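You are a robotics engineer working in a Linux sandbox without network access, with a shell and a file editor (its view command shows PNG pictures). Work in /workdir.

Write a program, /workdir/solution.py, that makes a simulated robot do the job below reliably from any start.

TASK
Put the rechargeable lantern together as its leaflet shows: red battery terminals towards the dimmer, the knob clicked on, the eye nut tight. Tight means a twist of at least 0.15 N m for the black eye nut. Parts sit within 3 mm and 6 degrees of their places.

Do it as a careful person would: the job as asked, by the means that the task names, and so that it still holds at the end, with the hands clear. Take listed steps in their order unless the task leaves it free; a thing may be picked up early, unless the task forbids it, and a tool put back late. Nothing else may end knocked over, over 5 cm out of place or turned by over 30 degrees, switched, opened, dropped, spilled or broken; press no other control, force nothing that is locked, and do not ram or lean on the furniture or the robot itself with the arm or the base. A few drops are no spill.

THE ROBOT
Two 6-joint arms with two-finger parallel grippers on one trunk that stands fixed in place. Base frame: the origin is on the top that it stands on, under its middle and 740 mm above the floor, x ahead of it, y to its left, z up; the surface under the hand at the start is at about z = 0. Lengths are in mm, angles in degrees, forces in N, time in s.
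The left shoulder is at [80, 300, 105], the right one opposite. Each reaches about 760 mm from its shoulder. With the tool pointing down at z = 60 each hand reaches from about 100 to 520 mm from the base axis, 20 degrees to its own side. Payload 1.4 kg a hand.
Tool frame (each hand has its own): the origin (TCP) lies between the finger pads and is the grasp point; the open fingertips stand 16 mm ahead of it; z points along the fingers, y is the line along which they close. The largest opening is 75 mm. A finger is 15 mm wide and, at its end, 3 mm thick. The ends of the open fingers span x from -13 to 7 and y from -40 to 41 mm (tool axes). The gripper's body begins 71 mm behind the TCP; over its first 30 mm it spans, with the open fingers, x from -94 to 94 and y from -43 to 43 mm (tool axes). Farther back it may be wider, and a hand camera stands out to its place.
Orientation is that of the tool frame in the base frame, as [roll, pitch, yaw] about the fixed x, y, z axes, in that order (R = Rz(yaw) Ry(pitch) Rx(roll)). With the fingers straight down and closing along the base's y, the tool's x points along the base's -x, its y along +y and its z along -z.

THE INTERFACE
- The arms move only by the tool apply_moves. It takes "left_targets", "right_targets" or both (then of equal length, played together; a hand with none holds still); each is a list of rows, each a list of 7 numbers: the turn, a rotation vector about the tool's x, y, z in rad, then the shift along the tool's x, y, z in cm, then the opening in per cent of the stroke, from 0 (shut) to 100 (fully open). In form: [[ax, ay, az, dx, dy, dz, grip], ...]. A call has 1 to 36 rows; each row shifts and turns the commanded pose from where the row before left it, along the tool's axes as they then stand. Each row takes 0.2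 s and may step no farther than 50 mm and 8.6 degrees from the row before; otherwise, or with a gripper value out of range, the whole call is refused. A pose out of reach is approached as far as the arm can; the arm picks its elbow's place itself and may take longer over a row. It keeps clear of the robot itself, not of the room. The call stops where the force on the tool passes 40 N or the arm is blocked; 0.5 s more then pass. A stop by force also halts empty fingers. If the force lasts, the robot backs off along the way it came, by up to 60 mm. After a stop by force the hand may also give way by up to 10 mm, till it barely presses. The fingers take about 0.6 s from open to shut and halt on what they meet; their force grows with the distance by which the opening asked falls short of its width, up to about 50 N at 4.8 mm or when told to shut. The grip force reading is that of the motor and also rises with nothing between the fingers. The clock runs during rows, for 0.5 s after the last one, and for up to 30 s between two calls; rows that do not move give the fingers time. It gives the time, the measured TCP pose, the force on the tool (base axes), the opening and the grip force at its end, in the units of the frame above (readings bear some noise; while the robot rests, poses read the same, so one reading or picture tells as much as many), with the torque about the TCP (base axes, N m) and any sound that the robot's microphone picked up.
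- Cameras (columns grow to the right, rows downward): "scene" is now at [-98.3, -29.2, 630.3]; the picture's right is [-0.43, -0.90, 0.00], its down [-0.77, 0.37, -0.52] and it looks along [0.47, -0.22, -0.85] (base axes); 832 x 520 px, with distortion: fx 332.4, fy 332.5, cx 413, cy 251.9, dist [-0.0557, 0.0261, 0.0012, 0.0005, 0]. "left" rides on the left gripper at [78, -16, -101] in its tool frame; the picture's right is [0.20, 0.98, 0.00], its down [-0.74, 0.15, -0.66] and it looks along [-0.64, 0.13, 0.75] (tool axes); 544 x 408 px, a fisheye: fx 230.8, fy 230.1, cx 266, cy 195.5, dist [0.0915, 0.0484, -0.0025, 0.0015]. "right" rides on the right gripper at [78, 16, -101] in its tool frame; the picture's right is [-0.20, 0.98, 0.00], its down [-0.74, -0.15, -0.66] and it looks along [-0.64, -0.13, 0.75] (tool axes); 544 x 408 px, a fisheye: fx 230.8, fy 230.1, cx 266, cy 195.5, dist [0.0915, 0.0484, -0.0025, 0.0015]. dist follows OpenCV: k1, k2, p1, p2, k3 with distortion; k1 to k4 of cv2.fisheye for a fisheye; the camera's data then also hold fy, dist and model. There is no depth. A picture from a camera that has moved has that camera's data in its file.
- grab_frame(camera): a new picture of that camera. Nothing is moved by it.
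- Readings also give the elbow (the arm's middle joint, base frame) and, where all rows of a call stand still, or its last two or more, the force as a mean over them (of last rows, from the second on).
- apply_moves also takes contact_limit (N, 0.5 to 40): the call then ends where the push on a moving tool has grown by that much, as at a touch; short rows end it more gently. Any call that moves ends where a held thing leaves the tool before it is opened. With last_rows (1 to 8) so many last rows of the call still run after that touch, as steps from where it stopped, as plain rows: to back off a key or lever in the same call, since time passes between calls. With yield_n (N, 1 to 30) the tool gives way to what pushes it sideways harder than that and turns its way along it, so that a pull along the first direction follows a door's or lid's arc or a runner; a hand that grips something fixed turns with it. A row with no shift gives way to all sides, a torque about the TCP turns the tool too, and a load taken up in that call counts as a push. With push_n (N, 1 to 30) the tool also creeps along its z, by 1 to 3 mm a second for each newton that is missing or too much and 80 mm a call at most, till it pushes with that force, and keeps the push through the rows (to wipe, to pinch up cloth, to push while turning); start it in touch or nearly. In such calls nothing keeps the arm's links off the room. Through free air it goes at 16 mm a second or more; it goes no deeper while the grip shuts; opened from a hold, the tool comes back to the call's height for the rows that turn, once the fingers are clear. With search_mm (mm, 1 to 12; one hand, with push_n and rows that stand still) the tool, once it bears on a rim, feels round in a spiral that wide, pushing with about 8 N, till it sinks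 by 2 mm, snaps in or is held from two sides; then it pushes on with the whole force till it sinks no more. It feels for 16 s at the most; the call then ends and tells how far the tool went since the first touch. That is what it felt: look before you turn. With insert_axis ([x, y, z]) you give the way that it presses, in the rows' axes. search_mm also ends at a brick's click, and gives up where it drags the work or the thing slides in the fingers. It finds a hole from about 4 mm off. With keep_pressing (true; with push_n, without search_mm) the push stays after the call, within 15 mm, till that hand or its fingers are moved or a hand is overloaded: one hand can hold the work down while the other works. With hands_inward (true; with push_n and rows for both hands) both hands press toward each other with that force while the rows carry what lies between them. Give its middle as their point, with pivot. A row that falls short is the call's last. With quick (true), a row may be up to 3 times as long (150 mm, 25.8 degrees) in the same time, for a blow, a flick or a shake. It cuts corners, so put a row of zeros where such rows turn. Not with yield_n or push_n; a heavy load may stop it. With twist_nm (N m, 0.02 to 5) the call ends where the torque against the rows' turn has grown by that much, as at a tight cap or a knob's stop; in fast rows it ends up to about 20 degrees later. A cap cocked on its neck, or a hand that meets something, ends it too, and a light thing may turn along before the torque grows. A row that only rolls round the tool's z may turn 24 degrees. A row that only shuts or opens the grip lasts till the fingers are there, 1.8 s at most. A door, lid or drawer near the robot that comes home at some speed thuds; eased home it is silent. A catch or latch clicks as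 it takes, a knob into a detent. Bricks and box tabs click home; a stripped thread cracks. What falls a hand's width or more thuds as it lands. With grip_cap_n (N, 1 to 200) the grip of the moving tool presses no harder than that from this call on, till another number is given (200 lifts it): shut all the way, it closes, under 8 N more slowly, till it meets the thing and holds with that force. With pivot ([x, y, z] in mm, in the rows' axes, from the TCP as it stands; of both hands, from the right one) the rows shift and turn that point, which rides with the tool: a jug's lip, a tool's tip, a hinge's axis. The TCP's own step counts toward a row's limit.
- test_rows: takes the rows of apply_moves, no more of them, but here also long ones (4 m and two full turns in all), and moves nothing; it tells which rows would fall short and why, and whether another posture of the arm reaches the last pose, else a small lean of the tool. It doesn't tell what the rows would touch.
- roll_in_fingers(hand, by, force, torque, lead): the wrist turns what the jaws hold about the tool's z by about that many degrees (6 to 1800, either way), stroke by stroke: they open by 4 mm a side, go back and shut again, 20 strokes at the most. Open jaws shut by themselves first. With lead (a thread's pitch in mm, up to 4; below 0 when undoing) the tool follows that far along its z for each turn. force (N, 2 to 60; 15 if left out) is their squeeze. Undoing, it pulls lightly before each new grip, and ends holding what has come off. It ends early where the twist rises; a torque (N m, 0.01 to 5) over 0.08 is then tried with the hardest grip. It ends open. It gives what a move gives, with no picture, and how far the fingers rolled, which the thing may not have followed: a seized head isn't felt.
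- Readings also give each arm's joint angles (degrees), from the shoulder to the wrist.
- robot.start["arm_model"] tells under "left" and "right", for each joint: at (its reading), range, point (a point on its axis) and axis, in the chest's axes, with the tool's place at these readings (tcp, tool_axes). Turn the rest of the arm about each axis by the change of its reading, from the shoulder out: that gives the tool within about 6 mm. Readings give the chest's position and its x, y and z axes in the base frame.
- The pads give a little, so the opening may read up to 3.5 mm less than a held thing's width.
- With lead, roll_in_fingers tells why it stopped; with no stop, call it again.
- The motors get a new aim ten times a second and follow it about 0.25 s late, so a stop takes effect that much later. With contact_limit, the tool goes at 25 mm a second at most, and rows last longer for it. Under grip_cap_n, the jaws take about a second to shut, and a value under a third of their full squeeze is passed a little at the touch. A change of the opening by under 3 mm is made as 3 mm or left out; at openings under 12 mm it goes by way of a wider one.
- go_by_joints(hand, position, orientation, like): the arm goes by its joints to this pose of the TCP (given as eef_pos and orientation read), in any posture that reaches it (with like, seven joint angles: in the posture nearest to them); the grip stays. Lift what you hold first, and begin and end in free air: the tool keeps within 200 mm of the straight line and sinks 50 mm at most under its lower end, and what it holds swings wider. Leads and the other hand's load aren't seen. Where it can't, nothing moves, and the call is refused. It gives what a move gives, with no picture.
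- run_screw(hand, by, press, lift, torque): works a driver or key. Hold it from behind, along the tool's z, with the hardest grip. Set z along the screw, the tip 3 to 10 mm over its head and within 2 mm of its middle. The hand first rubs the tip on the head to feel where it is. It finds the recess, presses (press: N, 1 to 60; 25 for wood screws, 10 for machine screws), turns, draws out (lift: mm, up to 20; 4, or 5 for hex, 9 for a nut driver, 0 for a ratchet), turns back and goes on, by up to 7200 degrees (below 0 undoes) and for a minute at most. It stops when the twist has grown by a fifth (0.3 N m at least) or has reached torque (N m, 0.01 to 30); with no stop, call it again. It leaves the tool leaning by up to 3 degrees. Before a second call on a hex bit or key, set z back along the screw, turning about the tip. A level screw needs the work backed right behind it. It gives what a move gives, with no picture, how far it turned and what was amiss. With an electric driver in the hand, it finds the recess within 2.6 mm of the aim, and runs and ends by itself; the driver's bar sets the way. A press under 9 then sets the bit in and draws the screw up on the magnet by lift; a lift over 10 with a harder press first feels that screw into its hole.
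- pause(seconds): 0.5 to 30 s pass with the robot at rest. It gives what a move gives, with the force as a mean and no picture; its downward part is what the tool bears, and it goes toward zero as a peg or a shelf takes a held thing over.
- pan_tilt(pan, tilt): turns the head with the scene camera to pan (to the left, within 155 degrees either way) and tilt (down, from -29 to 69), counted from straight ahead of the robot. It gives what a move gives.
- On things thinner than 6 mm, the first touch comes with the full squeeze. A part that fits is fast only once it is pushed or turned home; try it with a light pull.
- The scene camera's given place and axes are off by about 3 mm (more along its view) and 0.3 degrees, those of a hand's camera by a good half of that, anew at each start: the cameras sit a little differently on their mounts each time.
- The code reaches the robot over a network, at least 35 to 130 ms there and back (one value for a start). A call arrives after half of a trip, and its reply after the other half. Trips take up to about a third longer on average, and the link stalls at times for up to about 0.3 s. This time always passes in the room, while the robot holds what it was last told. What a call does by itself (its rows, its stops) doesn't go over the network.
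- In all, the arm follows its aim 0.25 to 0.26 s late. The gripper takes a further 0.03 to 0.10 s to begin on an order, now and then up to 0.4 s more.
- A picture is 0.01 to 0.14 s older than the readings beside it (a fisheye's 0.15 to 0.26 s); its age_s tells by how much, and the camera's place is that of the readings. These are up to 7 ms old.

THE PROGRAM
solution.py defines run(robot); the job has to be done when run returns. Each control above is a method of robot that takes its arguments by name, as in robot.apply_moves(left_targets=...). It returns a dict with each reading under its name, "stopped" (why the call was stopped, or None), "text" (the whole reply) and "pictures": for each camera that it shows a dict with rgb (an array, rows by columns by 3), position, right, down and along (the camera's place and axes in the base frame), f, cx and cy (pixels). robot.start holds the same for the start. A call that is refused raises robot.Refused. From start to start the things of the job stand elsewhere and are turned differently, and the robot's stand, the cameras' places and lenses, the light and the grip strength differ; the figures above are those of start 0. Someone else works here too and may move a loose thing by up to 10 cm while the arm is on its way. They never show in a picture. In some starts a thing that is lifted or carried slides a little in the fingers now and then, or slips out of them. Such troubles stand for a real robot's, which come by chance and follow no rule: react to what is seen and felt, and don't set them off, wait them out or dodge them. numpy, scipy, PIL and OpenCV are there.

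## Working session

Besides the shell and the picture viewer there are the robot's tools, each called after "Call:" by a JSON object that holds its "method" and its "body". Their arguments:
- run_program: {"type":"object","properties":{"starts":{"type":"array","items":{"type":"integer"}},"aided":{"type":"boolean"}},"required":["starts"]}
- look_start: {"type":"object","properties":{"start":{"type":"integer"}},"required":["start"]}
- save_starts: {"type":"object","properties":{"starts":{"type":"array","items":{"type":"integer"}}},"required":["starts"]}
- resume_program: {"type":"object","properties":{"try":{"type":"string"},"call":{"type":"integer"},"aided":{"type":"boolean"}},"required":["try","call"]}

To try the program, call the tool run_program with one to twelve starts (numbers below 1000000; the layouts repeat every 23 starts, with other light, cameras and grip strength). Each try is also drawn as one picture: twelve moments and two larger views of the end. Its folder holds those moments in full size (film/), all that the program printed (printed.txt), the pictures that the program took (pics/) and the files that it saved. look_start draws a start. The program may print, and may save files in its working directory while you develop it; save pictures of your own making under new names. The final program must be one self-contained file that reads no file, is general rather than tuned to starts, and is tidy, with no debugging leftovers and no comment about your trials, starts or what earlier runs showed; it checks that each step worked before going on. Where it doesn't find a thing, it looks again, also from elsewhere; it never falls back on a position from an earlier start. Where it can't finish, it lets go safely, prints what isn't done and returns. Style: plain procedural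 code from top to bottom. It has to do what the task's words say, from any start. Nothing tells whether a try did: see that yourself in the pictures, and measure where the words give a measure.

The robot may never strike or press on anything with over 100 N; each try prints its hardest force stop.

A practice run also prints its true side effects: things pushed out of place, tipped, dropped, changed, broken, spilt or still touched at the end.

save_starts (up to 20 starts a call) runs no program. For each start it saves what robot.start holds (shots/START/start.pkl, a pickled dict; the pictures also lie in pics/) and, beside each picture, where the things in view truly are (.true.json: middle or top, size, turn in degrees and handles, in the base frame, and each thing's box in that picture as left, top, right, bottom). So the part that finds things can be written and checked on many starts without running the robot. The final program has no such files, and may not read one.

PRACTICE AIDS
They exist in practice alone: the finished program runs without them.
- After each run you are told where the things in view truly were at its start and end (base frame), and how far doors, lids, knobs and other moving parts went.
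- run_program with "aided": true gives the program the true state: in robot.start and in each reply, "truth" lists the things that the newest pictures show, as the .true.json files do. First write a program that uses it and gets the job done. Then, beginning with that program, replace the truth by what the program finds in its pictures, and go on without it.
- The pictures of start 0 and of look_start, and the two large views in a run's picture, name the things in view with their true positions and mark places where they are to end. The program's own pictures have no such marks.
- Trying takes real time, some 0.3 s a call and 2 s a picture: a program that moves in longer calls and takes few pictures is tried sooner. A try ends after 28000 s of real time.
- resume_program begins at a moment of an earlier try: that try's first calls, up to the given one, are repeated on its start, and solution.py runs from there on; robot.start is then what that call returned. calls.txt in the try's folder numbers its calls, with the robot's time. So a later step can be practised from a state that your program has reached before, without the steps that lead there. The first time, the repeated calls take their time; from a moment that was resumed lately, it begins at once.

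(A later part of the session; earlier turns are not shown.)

```bash
cd /workdir/dev; cat src/50_room.py src/55_survey.py
```

```text
# ---------------------------------------------------------------- the room and how near an arm comes to it

def solid(x, y, height, angle=0, half_x=0, half_y=0, rounding=0, wall=FULL, rise=0, padding=0):
    """An upright box with rounded corners, hollow beyond its wall, its top rising along y, padded all round."""
    return x, y, height, angle, half_x, half_y, rounding, wall, rise, padding


# The room that the robot keeps free round its trunk, its mast and the feet of its arms.
ROBOT_SOLIDS = [solid(0, 0, 11, padding=72)] + [solid(-18 - 27 * step, 0, 113 + 84 * step, padding=40) for step in range(5)]
ROBOT_SOLIDS += [piece for y in (300, -300) for piece in (solid(62, y, 21, half_y=82, padding=51), solid(61, y, 112, padding=73))]
LINK_BALLS = [np.array([(0, 0, z, r, r) for z, r in ((60, 42), (115, 42), (170, 45), (220, 50), (264, 55))], float),
              np.array([(x, 0, z, r, r - 20) for x, z, r in ((-45, 45, 50), (-60, 100, 40), (-60, 150, 38), (-60, 200, 38))], float),
              np.array([(0, 0, 0, 42, 64), (0, 0, 74, 38, 60)], float)]
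NO_LOAD = np.zeros((0, 5))
PARKED = np.array([-100., 10, 70, 80, 90, 0])
ARM_BALLS = sum(len(balls) for balls in LINK_BALLS)

room = {}  # the table's map, pose and half sizes; wall and leaflets as fixed solids; unknown things as clutter


def part_solids(name, pose):
    if pose[Z, Z] > .9:
        return [solid(*pose[:2, 3], pose[Z, 3] + bulk[4], heading(pose), *bulk[:4]) for bulk in BULK[KIND[name]]]
    corners = moved(pose, SHAPES[KIND[name]][0].reshape(-1, 3))
    centre, size, angle = cv2.minAreaRect(np.float32(corners[:, :2]))
    return [solid(*centre, corners[:, Z].max(), angle, size[0] / 2, size[1] / 2)]


def obstacles(*but):
    """The solids of the room and of all the parts that are neither held nor named."""
    standing = parts_on(None) + (parts_on("base") if "base" in parts_on(None) else [])
    parts = [piece for name in standing if name not in but for piece in part_solids(name, located(name))]
    return room["fixed"] + room["clutter"] + parts


def distance(points, solids):
    """How far each point is from the nearest of the solids."""
    nearest, points = np.full(points.shape[:-1], 1e3, np.float32), np.float32(points)
    low, high = points.reshape(-1, 3).min(0) - 90, points.reshape(-1, 3).max(0) + 90
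    for x, y, height, angle, half_x, half_y, rounding, wall, rise, padding in np.array(solids, float).tolist():
        size = np.hypot(half_x, half_y) + rounding + padding
        if x + size < low[X] or x - size > high[X] or y + size < low[Y] or y - size > high[Y]:
            continue
        cos, sin = float(np.cos(np.radians(angle))), float(np.sin(np.radians(angle)))
        dx, dy = points[..., X] - x, points[..., Y] - y
        along = dy * cos - dx * sin
        a, b = abs(dx * cos + dy * sin) - half_x, abs(along) - half_y
        side = np.sqrt(np.maximum(a, 0) ** 2 + np.maximum(b, 0) ** 2) + np.minimum(np.maximum(a, b), 0) - rounding
        side = np.maximum(side, -side - wall)
        above = (points[..., Z] - height - rise * along) / (1 + rise * rise) ** .5
        outside = np.sqrt(np.maximum(side, 0) ** 2 + np.maximum(above, 0) ** 2)
        nearest = np.minimum(nearest, outside + np.minimum(np.maximum(side, above), 0) - padding)
    return nearest


def body_balls(hand, joints, gap, load=NO_LOAD):
    """The centres and the two radii of the balls that fill an arm: first its links, then its hand and load."""
    sets = LINK_BALLS + [np.r_[hand_balls(hand, gap), load]]
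    centres = [moved(pose, balls[:, :3]) for pose, balls in zip(link_poses(hand, joints), sets)]
    return np.concatenate(centres, -2), *np.concatenate(sets)[:, 3:].T


def load_balls(name, grip):
    """Balls that fill a part held at this pose in the tool's frame."""
    half_x, half_y, rounding = BULK[KIND[name]][0][:3]
    radius = min(12, max(rounding, min(half_x, half_y)))
    angle = np.radians(np.arange(0, 360, 30 if rounding > 30 else 90) + 45)
    ring = np.c_[np.cos(angle), np.sin(angle)]
    ring = np.sign(ring) * (np.array([half_x, half_y]) - radius * .7) if half_x else ring * (rounding - radius)
    heights = np.arange(radius * .8, max(BULK[KIND[name]][0][4] - radius / 2, radius), 1.5 * radius)
    centres = moved(grip, np.array([(*place, z) for place in ring for z in heights]))
    return np.c_[centres, np.full((len(centres), 2), radius)]


def other_hand(hand):
    return HANDS[1 - HANDS.index(hand)]


def arm_solids(hand, joints):
    """An idle arm as solids that the other one must keep out of."""
    centres, radii, _ = body_balls(hand, joints, 75)
    extra = np.where(np.arange(len(radii)) < len(LINK_BALLS[0]), 13, 30)
    return [solid(*centre, padding=radius + more) for centre, radius, more in zip(centres, radii, extra) if radius > 14]


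def nearness(hand, joints, gap, solids):
    centres, radii, _ = body_balls(hand, joints, gap)
    return (distance(centres, solids) - radii).min(-1)


def clearance(hand, joints, gap, solids, load=NO_LOAD, idle=None):
    """How near these postures come to the solids, the robot and its idle arm, and how low the hand gets."""
    centres, radii, kept_free = body_balls(hand, joints, gap, load)
    near = (distance(centres[..., 3:, :], solids) - radii[3:]).min(-1)
    robot = ROBOT_SOLIDS + arm_solids(other_hand(hand), arms[other_hand(hand)]["joints"] if idle is None else idle)
    as_read = body_balls(hand, joints - offsets(hand), gap, load)[0]
    near = np.minimum(near, 7 + (distance(as_read[..., 5:, :], robot) - kept_free[5:]).min(-1))
    bulky = ARM_BALLS + np.flatnonzero(radii[ARM_BALLS:] > 11.5)
    apart = norm(centres[..., bulky, None, :] - centres[..., None, :8, :], axis=-1) - radii[bulky, None] - radii[:8]
    for posture in arms[hand]["barred"]:
        near = np.minimum(near, 1.5 * norm((joints - posture) * [1, 1, 1, .5, .5, .2], axis=-1) - 3)
    return np.minimum(near, apart.min((-1, -2))), (centres[..., Z] - radii - 4 * (radii > 14))[..., ARM_BALLS:].min(-1)


def table_margin(points):
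    return (room["half"] - abs(moved(inv(room["table"]), points)[..., :2])).min(-1)
# ---------------------------------------------------------------- the head camera's survey

CELL = 5.
CELLS = grid(np.arange(-1100, 1100, CELL), np.arange(-1100, 1100, CELL), [0])
USUAL_LIKENESS = {"base": .8, "battery": .62, "dimmer": .62, "deck": .9, "knob": .8,
                  "reflector": .85, "column": .65, "globe": .8, "hood": .95, "nut": .75}

mistakes = []  # (kind, pose) where a closer look did not find what the head camera saw


def cover(view, corners, grow=0):
    """Marks the part of a picture that these points span as hidden."""
    local = moved(inv(view["pose"]), corners)
    if (local[:, Z] > 20).sum() > 2:
        hull = cv2.convexHull(np.int32(pixels(view, local[local[:, Z] > 20]).clip(-3000, 3000)))
        cv2.fillConvexPoly(view["clear"], hull, 0)
        cv2.polylines(view["clear"], [hull], True, 0, 1 + grow)


def scene_view(picture):
    """A head camera's picture with its colour classes, and where the robot does not hide the table."""
    view = {**picture, **colour_classes("scene", picture["rgb"]), "camera": "scene", "pose": camera_pose(picture)}
    view["clear"] = np.ones(view["rgb"].shape[:2], np.float32)
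    ball = grid(*[[-1, -.4, .4, 1]] * 3)
    ball /= norm(ball, axis=1, keepdims=True)
    for hand in HANDS:
        centres, radii, _ = body_balls(hand, true_joints(hand), arms[hand]["gap"])
        radii = radii + np.where(np.arange(len(radii)) < ARM_BALLS, 2, 10)
        for index, (centre, radius) in enumerate(zip(centres, radii)):
            before = centres[index - 1] if 0 < index < ARM_BALLS else centre if index else shoulder(hand) - [0, 0, 70]
            cover(view, np.r_[centre + radius * ball, before + radius * ball])
        cover(view, grid([20, 100], SIDE[hand] * np.array([-404, -196]), [0, 22]))
    cover(view, np.r_[62 * ball, 52 * ball + [0, 0, 90]])
    cover(view, np.r_[26 * ball + [0, 0, 105], 26 * ball + [-130, 0, 500]])
    return view


def table_map(views):
    """For each cell of the table's plane, the most that it looked like table, or -1 if it did not show."""
    best = np.full(len(CELLS), -1.)
    for view in views:
        local = moved(inv(view["pose"]), CELLS)
        uv = pixels(view, local)
        shown = (sample(view["clear"], uv) > .9) & (local[:, Z] > 100)
        best = np.maximum(best, np.where(shown, sample(view["table"], uv), -1))
    return best.reshape(-1, int(len(CELLS) ** .5))


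def blobs(mask, least):
    count, labels, stats, _ = cv2.connectedComponentsWithStats(np.uint8(mask))
    return [np.argwhere(labels == index) for index in range(1, count) if stats[index, cv2.CC_STAT_AREA] >= least]


def find_leaflets(seen, table):
    """The notches that the leaflets' front edges cut into the bare table."""
    front, board, ends = strips = np.zeros((3, 101, 9), np.float32)
    front[9:-9, :3], board[9:-9, 4:7], ends[:8, 4:6], ends[-8:, 4:6] = 1, -1, 1, 1
    evidence = np.float32(np.where(seen < 0, 0, 2 * seen - 1))
    scores, places, turns = [], [], []
    for degrees in np.arange(-24, 24.1, 1):
        points = moved(table @ turn(Z, degrees), CELLS)
        aligned = sample(evidence, ((points - CELLS[0]) / CELL)[:, 1::-1]).reshape(seen.shape)
        fits = np.array([cv2.filter2D(aligned, -1, strip / abs(strip).sum()).ravel() for strip in strips])
        keep = np.flatnonzero((fits[0] > .3) & (fits[1] > .5) & (fits[2] > .1))
        keep = keep[table_margin(points[keep]) > 110]
        scores, places, turns = scores + list([2, 2, 1] @ fits[:, keep]), places + list(points[keep]), turns + [degrees] * len(keep)
    leaflets = []
    for index in np.argsort(scores)[::-1]:
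        if all(norm(places[index] - pose[:3, 3]) > 480 for pose in leaflets):
            leaflets.append(shift(*places[index]) @ turn(Z, heading(table) + turns[index]) @ shift(y=91))
    return leaflets


def find_room(views):
    """The table, the leaflets that stand along one of its long sides, and the wall behind them."""
    seen = room["seen"] = np.maximum(room.get("seen", -1), table_map(views))
    patches = blobs(cv2.morphologyEx(np.uint8(seen > .9), cv2.MORPH_OPEN, np.ones((3, 3))), 500)
    if not patches:
        raise Trouble("the table does not show")
    centre, size, angle = cv2.minAreaRect(np.float32(np.concatenate(patches) * CELL + CELLS[0, :2]))
    table = shift(*centre) @ turn(Z, angle + 90 * (size[1] > size[0]))
    if table[X, Y] < 0:
        table = table @ turn(Z, 180)
    half = np.array([max(size), min(size)]) / 2
    room.update(table=table, half=half)
    leaflets = find_leaflets(seen, table)
    fixed = [solid(*(table @ shift(y=half[Y] + 500))[:2, 3], 2000, heading(table), 3000, 500)]
    for pose in leaflets:
        fixed.append(solid(*(pose @ shift(y=-31))[:2, 3], 142, heading(pose), 218, 70, rise=2))
        fixed.append(solid(*(pose @ shift(y=70))[:2, 3], 270, heading(pose), 215, 32))
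    room.update(fixed=fixed, clutter=room.get("clutter", []))
    for view in views:
        for pose in leaflets:
            cover(view, moved(pose, SHAPES["leaflet"][0].reshape(-1, 3)), 3)


def seeds(view, name):
    """Places on the table where the picture has a patch of a part's colour."""
    height = min(HEIGHT[name], 50) / 2
    size = max(1.2, min(RADIUS[name], 25) * view["f"] / 1700)
    strength = cv2.GaussianBlur(view[MAIN_COLOUR[name]] * view["clear"], (0, 0), size)
    if RADIUS[name] < 30:
        strength = strength - cv2.GaussianBlur(view[MAIN_COLOUR[name]], (0, 0), 4 * size)
    peaks = np.argwhere((strength > .2) & (strength >= cv2.dilate(strength, np.ones((int(4 * size) | 1,) * 2))))
    directions = rays(view, peaks[:, ::-1].astype(float)) @ view["pose"][:3, :3].T
    places = view["pose"][:3, 3] + directions * (height - view["pose"][Z, 3]) / np.minimum(directions[:, Z:], -.01)
    reach = np.min([norm(places - shoulder(hand), axis=1) for hand in HANDS], 0)
    kept = []
    for index in np.argsort(-strength[tuple(peaks.T)]):
        place = places[index] * [1, 1, 0]
        free = distance(place, room["fixed"]) > 0 and distance(place, ROBOT_SOLIDS) > -14
        if free and reach[index] < 800 and table_margin(place[None])[0] > 0:
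            if all(norm(place - other) > max(20, .7 * RADIUS[name]) for other in kept):
                kept.append(place)
    return kept[:12]


def roughness(view, pose):
    """How uneven the red of a large disc is: the base has ribs, the deck is smooth."""
    ring = moved(pose @ turn(Z, np.arange(0, 360, 6)), np.array([(r, 0, 20) for r in range(18, 48, 4)]))
    uv = pixels(view, moved(inv(view["pose"]), ring))
    red, clear = sample(view["image"], uv)[..., 0], sample(view["clear"], uv) > .5
    both = clear & np.roll(clear, 2, 0)
    return np.median(abs(red - np.roll(red, 2, 0))[both] / (red[both] + 5)) if both.sum() > 20 else .07


def candidates(view, names):
    """Rows of (likeness, kind, pose) for all that may be one of these parts, standing upright."""
    found = []
    for kind, name in {KIND[name]: name for name in names}.items():
        for place in seeds(view, name):
            turns = {"battery": np.arange(0, 360, 30), "dimmer": np.arange(0, 180, 30)}.get(kind, (0,))
            reach, step = 10 + .6 * max(RADIUS[name], HEIGHT[name] / 4), 2 + RADIUS[name] / 12
            score, pose = match(view, SHAPES[kind], MAIN_COLOUR[name], shift(*place), reach, step, turns)
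            if kind in ("base", "deck"):
                ribbed = ramp(roughness(view, pose), .03, .06)
                score *= .5 + .5 * (ribbed if kind == "base" else 1 - ribbed)
            if score > .2:
                found.append((score, kind, pose))
    return found


def choose_parts(found, names):
    """Gives each of these parts the likeliest candidate that no other part has; returns those left without."""
    sure = [pose[:2, 3] for score, kind, pose in found if score > .6 and kind in ("base", "battery", "deck", "knob")]
    centre = np.median(sure + [located(name)[:2, 3] for name in parts_on(None) if name not in names] or [[300, 0]], 0)
    rated = [(score / USUAL_LIKENESS[kind] * ramp(norm(pose[:2, 3] - centre), 900, 480), kind, pose) for score, kind, pose in found]
    missing = list(names)
    for name in names:
        things.pop(name, None)
    for score, kind, pose in sorted(rated, key=lambda find: -find[0]):
        name = next((name for name in missing if KIND[name] == kind), None)
        if name and score > .62:
            taken = [(located(part), .8 * (RADIUS[part] + RADIUS[name])) for part in parts_on(None)]
            taken += [(place, 25) for wrong, place in mistakes if wrong == kind]
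            if all(norm((pose - place)[:2, 3]) > space for place, space in taken):
                assume_on_table(name, pose, 5, 10 if kind in ("battery", "dimmer") else 1)
                missing.remove(name)
    return missing


def find_clutter(views):
    """Whatever else stands on the table, taken to be about as high as it is long."""
    views = [{**view, "clear": view["clear"].copy()} for view in views]
    for view in views:
        for name in parts_on(None):
            cover(view, moved(located(name), whole_shape(name)[0].reshape(-1, 3)), 10)
    seen = table_map(views)
    room["clutter"] = []
    for cells in blobs((seen >= 0) & (seen < .3) & (table_margin(CELLS) > 15).reshape(seen.shape), 8):
        centre, size, angle = cv2.minAreaRect(np.float32(cells * CELL + CELLS[0, :2]))
        if min(size) > 8:
            room["clutter"].append(solid(*centre, np.clip(max(size), 30, 280), angle, size[0] / 2, size[1] / 2, 4))
```

```bash
cd /workdir/dev; cat src/60_plan.py
```

```text
# ---------------------------------------------------------------- planning

YAWS = np.arange(0, 360, 10)
TILTS = np.arange(-60, 41, 5)
PAD = np.array([2., 0, 10])
# The ways to hold each kind: height of the fingertips, shift along y, width, the tool's yaws (None for any), a rating.
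GRIPS = {
    "base": [(118, 0, 5.8, None, 0)],
    "battery": [(17, 0, 22, (90, 270), 0), (17, 10, 22, (90, 270), -4), (17, -10, 22, (90, 270), -4), (21, 0, 50, (0, 180), -2)],
    "dimmer": [(17, 0, 16, (0, 180), 0), (17, 0, 30, (90, 270), 0), (26.5, 0, 13.5, None, -16)],
    "deck": [(25, 0, 27, None, 0)],
    "knob": [(3.5, 0, 16.8, None, 0)],
    "reflector": [(.6, 0, 44, None, 0)],
    "column": [(42, 0, 23.4, None, 0)],
    "globe": [(64, 0, 50, None, 0)],
    "hood": [(17.5, 0, 28, None, 0)],
    "nut": [(2.5, 0, 28, None, 0)]}
# The turns of a part that leave it the same.
SYMMETRY = {kind: YAWS for kind in GRIPS} | {"base": [0], "battery": [0], "dimmer": [0, 180], "deck": [0]}
# How far above its seat a part begins its way down, and where the fingers may let go.
LEAD_IN = {name: ROD_TOP + 5 - seat[Z, 3] for name, seat in SEAT.items()}
LEAD_IN.update({"first battery": 45, "second battery": 45, "dimmer": 45, "knob": 28})
LET_GO = {name: 0 for name in PARTS} | {"reflector": 7.5}
NUT_STROKE = 120
EASY = 20  # the rating of a seat that leaves room to spare

dice = np.random.default_rng(1)


def grips_of(kind):
    """The tool's poses in a part's frame, by way, tilt and yaw; the width of each way; and a rating."""
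    tool = pointing_down(YAWS, TILTS[:, None])
    drop = -(moved(tool, np.array([(-3, 0, 16), (7.5, 0, 16)]) - PAD)[..., Z]).min(-1)
    poses = np.array([shift(0, along, tips + drop) @ tool @ shift(*-PAD) for tips, along, *_ in GRIPS[kind]])
    allowed = np.array([np.where(np.isin(YAWS, YAWS if yaws is None else yaws), rating, -np.inf) for *_, yaws, rating in GRIPS[kind]])
    return poses, [way[2] for way in GRIPS[kind]], allowed[:, None] - .12 * abs(TILTS + 5)[:, None] - ramp(abs(TILTS), 30, 60)[:, None] * 8


def wide_gap(width):
    return min(75, width + 13)


def rate_path(hand, tools, lifts, gap, solids, own=(), slack=0):
    """How well the arm can lower the tool straight down to each of these poses; -inf where it cannot."""
    joints = arm_joints(hand, shift(z=np.array(lifts, float)) @ tools[..., None, :, :])
    spare = joint_room(joints - offsets(hand)).min(-1)
    rating = np.full(spare.shape, -np.inf)
    able = (spare > 3 - slack) & (abs(np.diff(joints, axis=-2)).max((-1, -2)) < 50) & (joints[..., 2].min(-1) > 28 - slack)
    if able.any():
        near, low = (value.min(-1) for value in clearance(hand, joints[able], gap, solids, idle=PARKED))
        inner = nearness(hand, joints[able], gap, own).min(-1) if own else 9
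        value = 1.5 * np.minimum(near, 14) + np.minimum(spare[able], 9) + 2 * np.minimum(inner, 4)
        rating[able] = np.where((near > 3 - slack) & (low > -1.5) & (inner > -.8 - slack), value, -np.inf)
    return rating


def rate_on_table(hand, name, pose, tools, width):
    """The rating of picking a part up from a pose, or of setting it down there."""
    solids = obstacles(name, *parts_on(name))
    return rate_path(hand, pose @ tools, (0, 14, 32, 55), wide_gap(width), solids, part_solids(name, pose))


def rate_seating(hand, name, base, tools, width, slack=0):
    """The rating of lowering a part into its seat; a far-stretched arm is too soft to do it well."""
    before = list(PARTS)[:list(PARTS).index(name)]
    own = [piece for part in before for piece in part_solids(part, base @ SEAT[part])]
    lifts = np.linspace(LET_GO[name], LEAD_IN[name], 2 + int(LEAD_IN[name] / 28))
    solids = obstacles(name, *before, *parts_on("base")) + part_solids("base", base)[-1:]
    turns, gap = ((0, NUT_STROKE / 2, -NUT_STROKE / 2), width + 9) if name == "nut" else ((0,), width + 5)
    ratings = [rate_path(hand, base @ SEAT[name] @ turn(Z, degrees) @ tools, lifts, gap, solids, own, slack) for degrees in turns]
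    return np.min(ratings, 0) - .1 * max(0, reach_error(hand, base[:3, 3], 0) - 420)


def table_ratings(hand, name, pose):
    poses, widths, _ = grips_of(KIND[name])
    return np.array([rate_on_table(hand, name, pose, tools, width) for tools, width in zip(poses, widths)])


def seat_ratings(hand, name, base):
    """The rating of each grip for seating a part, in the best of the turns that leave it the same."""
    poses, widths, rating = grips_of(KIND[name])
    seating = np.full(rating.shape, -np.inf)
    for way, width in enumerate(widths):
        allowed = np.isfinite(rating[way])
        seating[way][allowed] = rate_seating(hand, name, base, poses[way][allowed], width)
    return rating + np.max([np.roll(seating, degrees // 10, -1) for degrees in SYMMETRY[KIND[name]]], 0)


def free_spots(name, centre, margin):
    """Places on the table with room for a part, the roomiest and nearest to centre first."""
    places = grid(np.arange(0, 620, 20.), np.arange(-760, 760, 20.), [5])
    space = distance(places, ROBOT_SOLIDS + obstacles(name, *parts_on(name))) - RADIUS[name]
    rating = np.minimum(space, 2.5 * margin) - .25 * centre(places)
    rating[(space < margin) | (table_margin(places) < RADIUS[name] + 40)] = -np.inf
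    spots = []
    for index in np.argsort(-rating)[:np.isfinite(rating).sum()]:
        if len(spots) < 10 and all(norm(places[index, :2] - spot[:2, 3]) > 50 for spot in spots):
            spots.append(shift(*places[index, :2]))
    return spots


def best_grip(ratings):
    index = np.unravel_index(ratings.argmax(), ratings.shape)
    return ratings[index], index


def ways_to(name, picks, spot):
    """For each turn of a part at a spot, the best (rating, hand, grip) that brings it there from its pick."""
    ways = [(-np.inf, None, None)] * len(YAWS)
    for hand, pick in picks.items():
        if np.isfinite(pick).any():
            put = table_ratings(hand, name, spot)
            for step in range(len(YAWS)):
                rating, grip = best_grip(pick + np.roll(put, -step, -1))
                ways[step] = max(ways[step], (rating, hand, grip), key=lambda way: way[0])
    return ways


def pick_ratings(name):
    return {hand: table_ratings(hand, name, located(name)) + grips_of(KIND[name])[2] for hand in HANDS}


def reach_error(hand, places, ideal):
    return abs(norm(places[..., :2] - shoulder(hand)[:2], axis=-1) - ideal)


def plan_part(name, relay_cost):
    """The next move of a part as (hand, grip, goal): into its seat if goal is None, else to a handier spot."""
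    picks, plans = pick_ratings(name), []
    seats = {hand: seat_ratings(hand, name, located("base")) for hand in HANDS}
    for hand in HANDS:
        rating, grip = best_grip(picks[hand] - grips_of(KIND[name])[2].clip(-99) + seats[hand])
        plans.append((rating - 6 * (not arms[hand]["calibrated"]), hand, grip, None))
    last = max(HANDS, key=lambda hand: seats[hand].max())
    if max(plan[0] for plan in plans) < seats[last].max() + 38 - relay_cost:
        here = located(name)[:3, 3]
        for spot in free_spots(name, lambda places: reach_error(last, places, 320) + .25 * norm(places - here, axis=1), 22):
            onward = table_ratings(last, name, spot)
            for step, (rating, hand, grip) in enumerate(ways_to(name, picks, spot)):
                second = (np.roll(onward, -step, -1) + seats[last]).max()
                plans.append((second + min(0, rating - 62) - relay_cost, hand, grip, spot @ turn(Z, YAWS[step])))
            if max(plan[0] for plan in plans) > seats[last].max() + 30 - relay_cost:
                break
    rating, *plan = max(plans, key=lambda plan: plan[0])
    if not np.isfinite(rating):
        raise Trouble(f"no way to bring the {name} to its seat")
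    return plan


def plan_rest(hand, name):
    """A free place and turn in which a hand can set down what it holds."""
    here, tools = located(name)[:3, 3], turn(Z, YAWS) @ inv(held_pose(hand, name))
    for spot in free_spots(name, lambda places: reach_error(hand, places, 320) + .25 * norm(places - here, axis=1), 22):
        ratings = rate_path(hand, spot @ tools, (0, 14, 32, 55), arms[hand]["gap"] + 7, obstacles())
        if np.isfinite(ratings.max()):
            return spot @ turn(Z, YAWS[ratings.argmax()])
    raise Trouble(f"there is no room to set the {name} down")


def workability(base):
    """How well the hardest part can be seated on a base at this pose."""
    hand, worst = min(HANDS, key=lambda hand: reach_error(hand, base[:3, 3], 320)), np.inf
    for name in ("deck", "nut", "reflector", "column", "knob", "dimmer", "first battery", "second battery"):
        worst = min(worst, seat_ratings(hand, name, base).max())
        if worst == -np.inf:
            break
    return worst


def plan_base():
    """The move (hand, grip, goal) that brings the base to where all seats are in easy reach, or None if it is there."""
    here = located("base")
    best, plan = workability(here) + 10, None
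    if best > 10 + EASY:
        return None
    picks = pick_ratings("base")

    def remoteness(places):
        return np.min([reach_error(hand, places, 320) + 90 * (not arms[hand]["calibrated"]) for hand in HANDS], 0) \
            + .2 * norm(places - here[:3, 3], axis=1)

    for spot in free_spots("base", remoteness, 15):
        ways = ways_to("base", picks, spot)
        steps = [step for step in np.argsort(abs((YAWS - heading(here) + 180) % 360 - 180)) if ways[step][0] > 40]
        for step in steps[:9:4]:
            rating = workability(spot @ turn(Z, YAWS[step]))
            if rating > best:
                best, plan = rating, (*ways[step][1:], spot @ turn(Z, YAWS[step]))
        if best > EASY + 5:
            break
    return plan


def joint_path(knots, step):
    lengths = np.r_[0, np.cumsum(abs(np.diff(knots, axis=0) * [1, 1, .8, .5, .5, .4]).max(1) + 1e-6)]
    along = np.linspace(0, lengths[-1], 2 + int(lengths[-1] / step))
    return np.array([np.interp(along, lengths, column) for column in np.transpose(knots)]).T


def held_pose(hand, name):
    return inv(true_tool(hand)) @ located(name)


def route(hand, goal):
    """The knots of a way in joint space that keeps hand and load high, clear of things and about level."""
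    start, gap, held = true_joints(hand), arms[hand]["gap"], parts_on(hand)
    load = load_balls(held[0], held_pose(hand, held[0])) if held else NO_LOAD
    upright = inv(true_tool(hand))[:3, Z]
    solids = obstacles()
    least = np.minimum(np.minimum(*clearance(hand, np.array([start, goal]), gap, solids, load)) - 1, 8)

    def costs(choices, step):
        paths = [joint_path(np.array([start, *vias, goal]), step) for vias in choices]
        joints = np.concatenate(paths)
        near, low = clearance(hand, joints, gap, solids, load)
        need = np.minimum(8, np.minimum(*[end + .7 * abs(joints - at).max(1) for end, at in zip(least, (start, goal))]))
        lean = np.degrees(np.arccos((tool_pose(hand, joints)[:, Z, :3] @ upright).clip(-1, 1))) * bool(held)
        cost = 1 + 6 * ramp(near, 45, 0) ** 2 + 1.5 * ramp(low, 110, 20) + (lean / (10 if "base" in held else 25)) ** 2
        cost += 300 * (joint_room(joints - offsets(hand)) < -2)
        cost += 300 * (np.minimum(near, low) < need) * (1 + (need - np.minimum(near, low)) / 20)
        pieces = np.split(cost, np.cumsum([len(path) for path in paths])[:-1])
        return np.array([(piece.mean() * norm(np.diff(path, axis=0), axis=1).sum(), piece.max()) for piece, path in zip(pieces, paths)])

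    straight = np.array([.7 * start + .3 * goal, .3 * start + .7 * goal])
    if costs([straight], .7)[0, 1] < (300 if abs(goal - start).max() < 12 else 2.5):
        return np.array([start, goal])
    lifted = [np.array([start, goal]) + [0, -a, -b, c, 0, 0] for a, b, c in grid([0, 12, 30], [0, 15], [0, 20])]
    for step, spread, rounds in ((3, 12, 4), (1.5, 30, 8), (1.5, 60, 12)):
        choices = np.array([straight] + lifted)
        for attempt in range(rounds):
            choices = choices.clip(JOINT_LOW + 2 + offsets(hand), JOINT_HIGH - 2 + offsets(hand)).clip([-180, -90, 28, -90, 0, -180])
            best = choices[costs(choices, step)[:, 0].argmin()]
            choices = best + dice.normal(size=(16, 2, 6)) * np.linspace(0, spread * (1 - attempt / rounds), 16)[:, None, None]
        if costs([best], .7)[0, 1] < 300:
            return np.array([start, *best, goal])
    raise Trouble(f"no free way for the {hand} hand")


def viewpoints(hand, target, avoid=()):
    """Postures from which the hand's camera looks down on a place, the best first."""
    yaw, tilt, away = grid(np.arange(0, 360, 15), [-55, -40, -25, -12, 0, 12, 25], [80, 120, 170]).T
    joints = arm_joints(hand, shift(*target) @ pointing_down(yaw, tilt) @ shift(-12, 0, -away))
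    able = (joint_room(joints - offsets(hand)) > 4) & (joints[:, 2] > 30)
    if not able.any():
        return []
    joints, tilt, away = joints[able], tilt[able], away[able]
    near = np.minimum(*clearance(hand, joints, arms[hand]["gap"], obstacles()))
    rating = np.minimum(near, 50) - .5 * abs(tilt) - .1 * away - .12 * abs(joints - true_joints(hand)).max(1)
    for earlier in avoid:
        rating -= 40 * ramp(norm(joints - earlier, axis=1), 110, 0)
    order = np.argsort(-rating)
    return list(joints[order[near[order] > (16 if arms[hand]["calibrated"] else 32)]])
```

```bash
cd /workdir/dev; cat src/70_motion.py src/80_look.py; cat wrap.py; cat lg
```

```text
# ---------------------------------------------------------------- moving the arms

STIFFNESS = np.array([80., 80, 80, 10, 10, 10])  # N m per radian
FRICTION = np.array([.28, .6, .48, .35, .4, .32])  # degrees by which a joint trails its command

link = {"heard": ""}  # the robot, its last reply, and the sounds since they were last asked for


def read_pose(reply, hand):
    pose = shift(*reply[hand + "_eef_pos"])
    pose[:3, :3] = Rotation.from_euler("xyz", reply[hand + "_orientation"], degrees=True).as_matrix()
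    return pose


def connect(robot):
    link.update(robot=robot, reply=robot.start)
    for hand in HANDS:
        tool, gap = read_pose(robot.start, hand), robot.start[hand + "_finger_gap"]
        arms[hand] = {"joints": arm_joints(hand, tool), "gap": gap, "command": tool, "opening": min(100, gap / .75),
                      "lead": np.array([-FRICTION, FRICTION]), "errors": np.zeros(18), "calibrated": False, "barred": [],
                      "mount": inv(tool) @ camera_pose(robot.start["pictures"][hand])}
        doubt(hand, ARM_SPREAD)
        align_camera(hand, robot.start["pictures"][hand])


def ask(control, **arguments):
    try:
        return getattr(link["robot"], control)(**arguments)
    except link["robot"].Refused as refusal:
        raise Trouble(f"the robot refused {control}: {refusal}")


def call(control, **arguments):
    reply = link["reply"] = ask(control, **arguments)
    for hand in HANDS:
        note_joints(hand, read_pose(reply, hand))
        arms[hand]["gap"] = reply[hand + "_finger_gap"]
    link["heard"] += str(reply.get("heard") or "")
    return reply


def picture(camera):
    return ask("grab_frame", camera=camera)["pictures"][camera]


def commanded(hand):
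    return arm_joints(hand, arms[hand]["command"])


def rows_through(hand, poses):
    steps = untwist(inv(poses[:-1]) @ poses[1:])
    rows = np.c_[np.radians(steps[:, 3:]), steps[:, :3] / 10, np.full(len(steps), arms[hand]["opening"])]
    return {hand + "_targets": rows.tolist()}


def falls_short(hand, poses, reply):
    """Whether the robot says that a row is out of its reach; the first such posture is barred from now on."""
    row = re.search(r"(?:out of reach|would fall short).*?row (\d+)", reply["text"])
    if row:
        arms[hand]["barred"].append(arm_joints(hand, poses[int(row[1])]) + offsets(hand))
    return bool(row)


def passable(hand, path):
    """Asks the robot whether the arm can go through these true joint angles."""
    joints = path[np.int32(np.linspace(0, len(path) - 1, 36))] - offsets(hand)
    poses = np.r_[[arms[hand]["command"]], tool_pose(hand, joints.clip(JOINT_LOW + .2, JOINT_HIGH - .2))]
    return not falls_short(hand, poses, ask("test_rows", **rows_through(hand, poses)))


def play(hand, joints, **options):
    """Commands these joint angles row by row; returns whether the robot went through them all."""
    arm, poses = arms[hand], [arms[hand]["command"]]
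    for before, after in zip([commanded(hand), *joints], joints):
        after = np.clip(after, JOINT_LOW + .2, JOINT_HIGH - .2)
        step = untwist(inv(poses[-1]) @ tool_pose(hand, after))
        pieces = 1 + int(max(norm(step[:3]) / 40, norm(step[3:]) / 7))
        poses += list(tool_pose(hand, np.linspace(before, after, pieces + 1)[1:]))
    for first in range(0, len(poses) - 1, 36):
        chunk = np.array(poses[first:first + 37])
        reply = call("apply_moves", **rows_through(hand, chunk), **options)
        if falls_short(hand, chunk, reply) or reply["stopped"]:
            arm["command"] = tool_pose(hand, arm["joints"] + arm["lead"].mean(0) * (not reply["stopped"]))
            return False
        arm["command"] = chunk[-1]
    return True


def set_gap(hand, gap, **options):
    arms[hand]["opening"] = float(np.clip(gap / .75, 0, 100))
    play(hand, [commanded(hand)] * (7 if options else 2), **options)


def follow(hand, path, free=True):
    """Takes the arm through true joint angles, leading each joint by its friction, which free moves measure."""
    arm, commands = arms[hand], []
    start = at = arm["joints"]
    lead, way = commanded(hand) - at, np.zeros(6)
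    for goal in np.array(path) - offsets(hand):
        moving = abs(goal - at) > .025
        way, at = np.where(moving, np.sign(goal - at), way), np.where(moving, goal, at)
        lead = np.where(way == 0, lead, np.where(way > 0, arm["lead"][1], arm["lead"][0]))
        commands.append(at + lead)
    if not play(hand, commands + commands[-1:]):
        raise Trouble(f"the {hand} hand was stopped: {link['reply']['stopped'] or 'out of reach'}")
    if free:
        missed = ((at - arm["joints"]) * abs(way)).clip(-1, 1)
        shared = np.where(abs(at - start) > 3, 1, .35)
        arm["lead"] += missed * [np.where(way < 0, .9, shared), np.where(way > 0, .9, shared)]
        width = np.clip(arm["lead"][1] - arm["lead"][0], FRICTION, 4 * FRICTION)
        arm["lead"] = arm["lead"].mean(0).clip(-2.5, 2.5) + np.array([-width, width]) / 2


def eased(count):
    share = np.arange(1, count + 1) / count
    return share * share * (3 - 2 * share)


def travel(hand, goal, descent=0):
    """Takes the arm to a posture from which the tool can then go straight down by so much."""
    onward = arm_joints(hand, shift(z=np.linspace(0, -descent, 2 + int(descent / 3))) @ tool_pose(hand, goal))
    for _ in range(3):
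        path = joint_path(route(hand, goal), .25)
        if passable(hand, np.r_[path[::4], onward]):
            rows = 4 + len(path) // (13 if parts_on(hand) else 17)
            return follow(hand, path[np.int32(np.round(eased(rows) * (len(path) - 1)))])
        if abs(onward - arms[hand]["barred"][-1]).max(1).min() < 2:
            break
    raise Trouble(f"the {hand} arm would meet the robot")


def line_to(hand, start, goal, step=6):
    """The joint angles along a straight line of the tool."""
    way = untwist(inv(start) @ goal)
    shares = eased(1 + int(1.5 * max(norm(way[:3]), 3 * norm(way[3:])) / step))
    joints = arm_joints(hand, start @ twist(shares[:, None] * way))
    if joint_room(joints - offsets(hand)).min() < -1.5:
        raise Trouble(f"the {hand} hand cannot reach that far")
    return joints


def glide(hand, goal, step=9, free=True):
    follow(hand, line_to(hand, true_tool(hand), goal, step), free)


def settle(hand, goal, within, point=(0, 0, 10)):
    """Brings a point of the tool to within so much of where it has to be."""
    for _ in range(4):
        error = untwist(inv(goal @ shift(*point)) @ true_tool(hand) @ shift(*point))
        if norm(error[:3]) < within and norm(error[3:]) < .25 + within / 2:
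            return
        glide(hand, goal)


def strain(hand, joints, newtons):
    """How far the commands must run ahead of these postures for the pads to press straight down."""
    heights = (tool_pose(hand, joints[..., None, :] + np.r_[np.zeros((1, 6)), 1e-3 * np.eye(6)]) @ shift(*PAD))[..., Z, 3]
    return -newtons * np.degrees(np.degrees(heights[..., 1:] - heights[..., :1])) / STIFFNESS


def press_along(hand, path, newtons, **options):
    """Takes the arm through true joint angles while it presses down; returns whether it went all the way."""
    way, lead = (np.gradient(path, axis=0) / .1).clip(-1, 1), arms[hand]["lead"]
    commands = path - offsets(hand) + lead.mean(0) + way * (lead[1] - lead[0]) / 2 + strain(hand, path, newtons)
    return play(hand, commands, **options)


def relax(hand):
    play(hand, np.linspace(commanded(hand), arms[hand]["joints"] + arms[hand]["lead"].mean(0), 4)[1:])
# ---------------------------------------------------------------- looking

def sweep(pans):
    views = []
    for pan in pans:
        call("pan_tilt", pan=pan, tilt=56)
        views.append(scene_view(picture("scene")))
    find_room(views)
    return views


def park(hand, swing=PARKED[0], lean=PARKED[1]):
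    """Folds an arm up high, swung about that far inward from straight ahead."""
    postures = grid(np.arange(-130, 31, 10.), [-50, -35, -15, 10, 25], [50, 70, 90], [80], [90], [0])
    postures = postures[joint_room(postures) > 4]
    near, low = clearance(hand, postures, 75, obstacles())
    out = norm(tool_pose(hand, postures)[:, :2, 3] - shoulder(hand)[:2], axis=1)
    rating = 2 * np.minimum(near, 50) + np.minimum(low, 210) - .2 * out - abs(postures[:, :2] - [swing, lean]).sum(1)
    for posture in postures[np.argsort(-rating)[:4]]:
        if abs(posture - true_joints(hand)).max() < 6:
            return
        try:
            return travel(hand, posture)
        except Trouble:
            continue


def survey(names, found=()):
    """Finds parts with the head camera, with the arms held now this way and now that; returns those that never show."""
    views, found = [], list(found)
    for attempt, (swing, lean) in enumerate([(-120, 10), (-10, 25), (-70, -50), (20, -35)]):
        for hand in HANDS:
            park(hand, swing, lean)
        views = views[-3:] + sweep((-50, 0, 50) if attempt < 2 else (-85, -30, 25, 80))
        found += [find for view in views[3 * (attempt > 0):] for find in candidates(view, names)]
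        missing = choose_parts(found, names)
        if not missing:
            break
    find_clutter(views)
    return missing


def look(hand, name):
    """Takes a picture and fits the named part and others near by; returns whether that one showed."""
    view, body = hand_view(hand, picture(hand)), things[name]["on"] or name
    shown = sight(view, body) or sight(view, body, far=True)
    if name != body:
        shown = sits(view, name)
        if shown:
            refine(view, name, 5)
    for part in sorted(parts_on(None), key=lambda part: -RADIUS[part]):
        if part != body and in_view(view, part):
            sight(view, part)
    for part in parts_on("base"):
        if part != name and in_view(view, part) and not carried_with("base"):
            refine(view, part)
    return shown


def examine(hand, name):
    """Looks at a part from above: from several sides if the arm is new or the part's turn is not plain."""
    visited, sightings = [], 0
    needed = 1 if arms[hand]["calibrated"] else 5
    while len(visited) < needed + 3:
        for posture in viewpoints(hand, middle(name), visited)[:3]:
            try:
                travel(hand, posture)
                break
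            except Trouble:
                continue
        visited.append(true_joints(hand))
        sightings += look(hand, name)
        if sightings >= needed and (things[name]["turn known"] or len(SYMMETRY[KIND[name]]) > 2):
            arms[hand]["calibrated"] = True
            return True
    return False
# ======== development only
import gzip as _gz, pickle as _pk, time as _tm, traceback as _tb, copy as _cp, os as _os, glob as _gl
np.set_printoptions(precision=2, suppress=True, linewidth=170)
_G = globals(); _D = {'n': 0, 'depth': 0, 't0': _tm.time()}; _CALLS = []; _SNAPS = []
_LOG = open('log.txt', 'w')
_print = print
def print(*a): _say('PRINT', *a)
def _say(*a):
    _LOG.write(f"[{_D['n']:4d}] " + ' ' * _D['depth'] + ' '.join(str(x) for x in a) + '\n'); _LOG.flush()
_STATE = ('arms', 'things', 'room', 'table_shades', 'mistakes', 'covariance', 'relays', 'redone')
def _state():
    seen = room.pop('seen', None); s = _cp.deepcopy({k: _G[k] for k in _STATE})
    if seen is not None: room['seen'] = s['room']['seen'] = seen
    return s
def _restore(s):
    for k in s:
        if isinstance(_G[k], dict): _G[k].clear(); _G[k].update(s[k])
        else: _G[k][:] = s[k]
class _Proxy:
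    def __init__(s, r): s._r = r; s.start = r.start; s.Refused = r.Refused
    def __getattr__(s, k):
        def f(**kw):
            if _D['n'] > _D.get('max', 1500) or _tm.time() - _D['t0'] > _D.get('tmax', 7000): raise RuntimeError('dev limit')
            pre = _state() if k == 'grab_frame' else None
            r = getattr(s._r, k)(**kw); _D['n'] += 1
            c = {a: b for a, b in r.items() if a != 'pictures'}
            if pre: c['pic'] = {a: b for a, b in r['pictures'][kw['camera']].items() if a != 'rgb'}; c['state'] = pre
            _CALLS.append((_D['n'], k, kw, c))
            if r.get('truth'): _D['truth'] = r['truth']
            for l in r.get('text', '').split('\n'):
                if ':' not in l[:45] or 'sound' in l or 'heard' in l or ('stop' in l and 'so far' not in l) or 'reach' in l:
                    if 'joints allow' in l or 'every row is in reach' in l: continue
                    if k != 'grab_frame' and l.strip(): _say('!!', l[:230])
            return r
        return f
def _short(x):
    if isinstance(x, dict) and 'rgb' in x: return x['camera']
    if isinstance(x, dict) and 'quality' in x: return f"q{x['quality']:.2f} s{x['surprise']:.0f}"
    if isinstance(x, np.ndarray) and x.shape == (4, 4): return f"<{x[0,3]:.1f},{x[1,3]:.1f},{x[2,3]:.1f},{heading(x):.0f}>"
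    if isinstance(x, np.ndarray): return str(x.round().astype(int).tolist()) if x.size < 8 else '..'
    if isinstance(x, (list, tuple)): return '(' + ','.join(_short(y) for y in x[:6]) + ')'
    if isinstance(x, (float, np.floating)): return f'{x:.1f}'
    return str(x)[:60]
def _trace(name, enter=True, after=None):
    f = _G[name]
    def g(*a, **k):
        head = name + _short(a) + (str(k) if k else '')
        if enter: _say(head, f"t={_tm.process_time():.0f}"); _D['depth'] += 1
        try: r = f(*a, **k)
        except Trouble as e: _say('TROUBLE in', name, e); raise
        finally: _D['depth'] -= enter
        extra = after(r, *a, **k) if after else ''
        if extra is not None and (not enter or r is not None or extra): _say(*([] if enter else [head]), '->', _short(r), extra)
        return r
    _G[name] = g
def _sd(n): return np.sqrt(np.diag(covariance)[SLOTS[n]])
def _thing(r, v, n, *a, **k): return f"{_D.pop('fit', '')} {untwist(things[n]['pose'])[:3] if things[n]['on'] else _short(things[n]['pose'])}" + (f" tilt {np.degrees(things[n]['pose'][:2, 2])}" if things[n]['on'] == 'base' else '')
def _fit(r, v, n, *a):
    if len(_D.get('fit', '')) > 100: return
    _D['fit'] = _D.get('fit', '') + ' ' + _short(r) + (f" d{r['change'][SLOTS[n]]}" if r and things[n]['on'] else '')
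def _match(r, v, *a):
    if v['camera'] != 'scene': _D['fit'] = f'm{r[0]:.2f}'
def _err(r, h, T, *a, **k): return f'err {(true_tool(h) - T)[:3, 3]} {untwist(inv(T) @ true_tool(h))[3:]}'
for _n in ('survey', 'park', 'pick', 'approach_seat', 'feel_in', 'seat', 'mount', 'push_in', 'line_up', 'let_go', 'put_down', 'look', 'press_knob', 'tighten', 'recover', 'locate', 'plan_base', 'back_off', 'place_part', 'place_base'):
    if _n in _G: _trace(_n)
_trace('examine', True, lambda r, h, n: f"errors {arms[h]['errors'][:6]} {arms[h]['errors'][12:]}")
_trace('plan_part', True, lambda r, *a: f"tilt {TILTS[r[1][1]]}")
for _n in ('sight', 'refine', 'sits'): _trace(_n, False, _thing)
for _n in ('rub', 'press_home'): _trace(_n, False, lambda r, h, *a: f'z {true_tool(h)[2, 3]:.1f}')
def _held(r, h, n, *a):
    _D.pop('fit', None); t = [t for t in _D.get('truth', []) if _KN[KIND[n]] in t['name']]
    t = min(t, key=lambda t: norm(np.array(t['centre']) - located(n)[:3, 3]), default=None)
    return f"{_D.pop('acc', 'NOFIT')} held {untwist(held_pose(h, n))[:3]} mid {moved(located(n), np.array([[0, 0, HEIGHT[n] / 2]]))[0]} yaw {heading(located(n)):.0f} tilt {np.degrees(np.arccos(located(n)[2, 2])):.1f}" + (f" TRUE {t['centre']} {t['yaw']} {t['tilt']}" if t else '')
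_KN = dict(base='base', battery='battery', dimmer='switch', deck='deck', knob='knob', reflector='reflector', column='column', globe='globe', hood='hood', nut='eye nut')
def _acc(r, v, res):
    n = [n for n in things if things[n]['on'] in HANDS]
    _D['acc'] = _short(res) + (f" d{res['change'][SLOTS[n[0]]]}" if n else '')
_trace('accept', False, _acc); _trace('check_hold', False, _held)
_trace('fit', False, _fit); _trace('match', False, _match)
_trace('glide', False, lambda r, h, T, *a, **k: _err(r, h, T) if k.get('free') is False and not a[:1] == () else None)
_trace('settle', False, _err); _trace('sink', False, lambda r, h, T, *a, **k: f'h {height_over(h, T):.1f}')
_trace('travel', False, lambda r, h, q, *a: f'miss {true_joints(h) - q}')
_trace('set_gap', False, lambda r, h, g, **k: f"gap {arms[h]['gap']} force {link['reply'][h + '_grasp_force']}")
_trace('turn_nut', False, lambda r, h, *a: f'{np.array(r[0])} z {true_tool(h)[2, 3]:.1f} ' + str([(t['centre'], t['yaw'], t['tilt']) for t in _D.get('truth', []) if 'eye nut' in t['name']]))
_persist = persist
def persist(step, *a):
    name = a[0] if a else 'base'
    _SNAPS.append((_D['n'], name, _state())); _persist(step, *a)
    _say('TRUTH', [(t['name'][-9:], t['centre'], t['yaw'], t['tilt'], t['foot_top_z']) for t in _D.get('truth', []) if _KN[KIND[name]] in t['name'] or 'base' in t['name']])
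_run = run
def _main(robot): _run(robot)
def run(robot):
    try: _main(_Proxy(robot))
    except Exception as e: _say(_tb.format_exc()); _print('EXC', repr(e))
    _f = _gz.open('dev.pkl.gz', 'wb', 1)
    _pk.dump(dict(calls=_CALLS, snaps=_SNAPS, end=_state(), start={k: v for k, v in robot.start.items() if k != 'pictures'}), _f); _f.close()
    _print('placed', len(parts_on('base')), 'cpu', round(_tm.process_time()), 'real', round(_tm.time() - _D['t0']))
def _resume(robot, run, n):
    d = _pk.load(_gz.open(f'/workdir/runs/{run}/dev.pkl.gz', 'rb'))
    s = [s[2] for s in d['snaps'] if s[0] == n] or [c[3]['state'] for c in d['calls'] if c[0] == n and 'state' in c[3]]
    _restore(s[0]); link.update(robot=robot, reply=robot.start); _D['n'] = n
#!/bin/bash
# lg run_start [from to] : log without the routine lines
d=$(ls -d /workdir/runs/$(printf %03d $((10#${1%%_*})))_* | head -1); [[ $1 == *_* ]] && d=/workdir/runs/$(printf %03d $((10#${1%%_*})))_start${1#*_}
awk -v a=${2:-0} -v b=${3:-99999} '{n=substr($0,2,4)+0} n>=a && n<=b' $d/log.txt | grep -v -E "${SKIP:-glide|sink|park\(|-> True $|look\(|travel\(.*miss|sight\(.*-> True|set_gap.*force 0|^  File|^ |locate\(|back_off|examine\(|place_part\(|approach_seat\(|seat\(}" | sed 's/-> None//; s/  */ /g; s/ t=[0-9]*$//' | cut -c1-${W:-170}
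```

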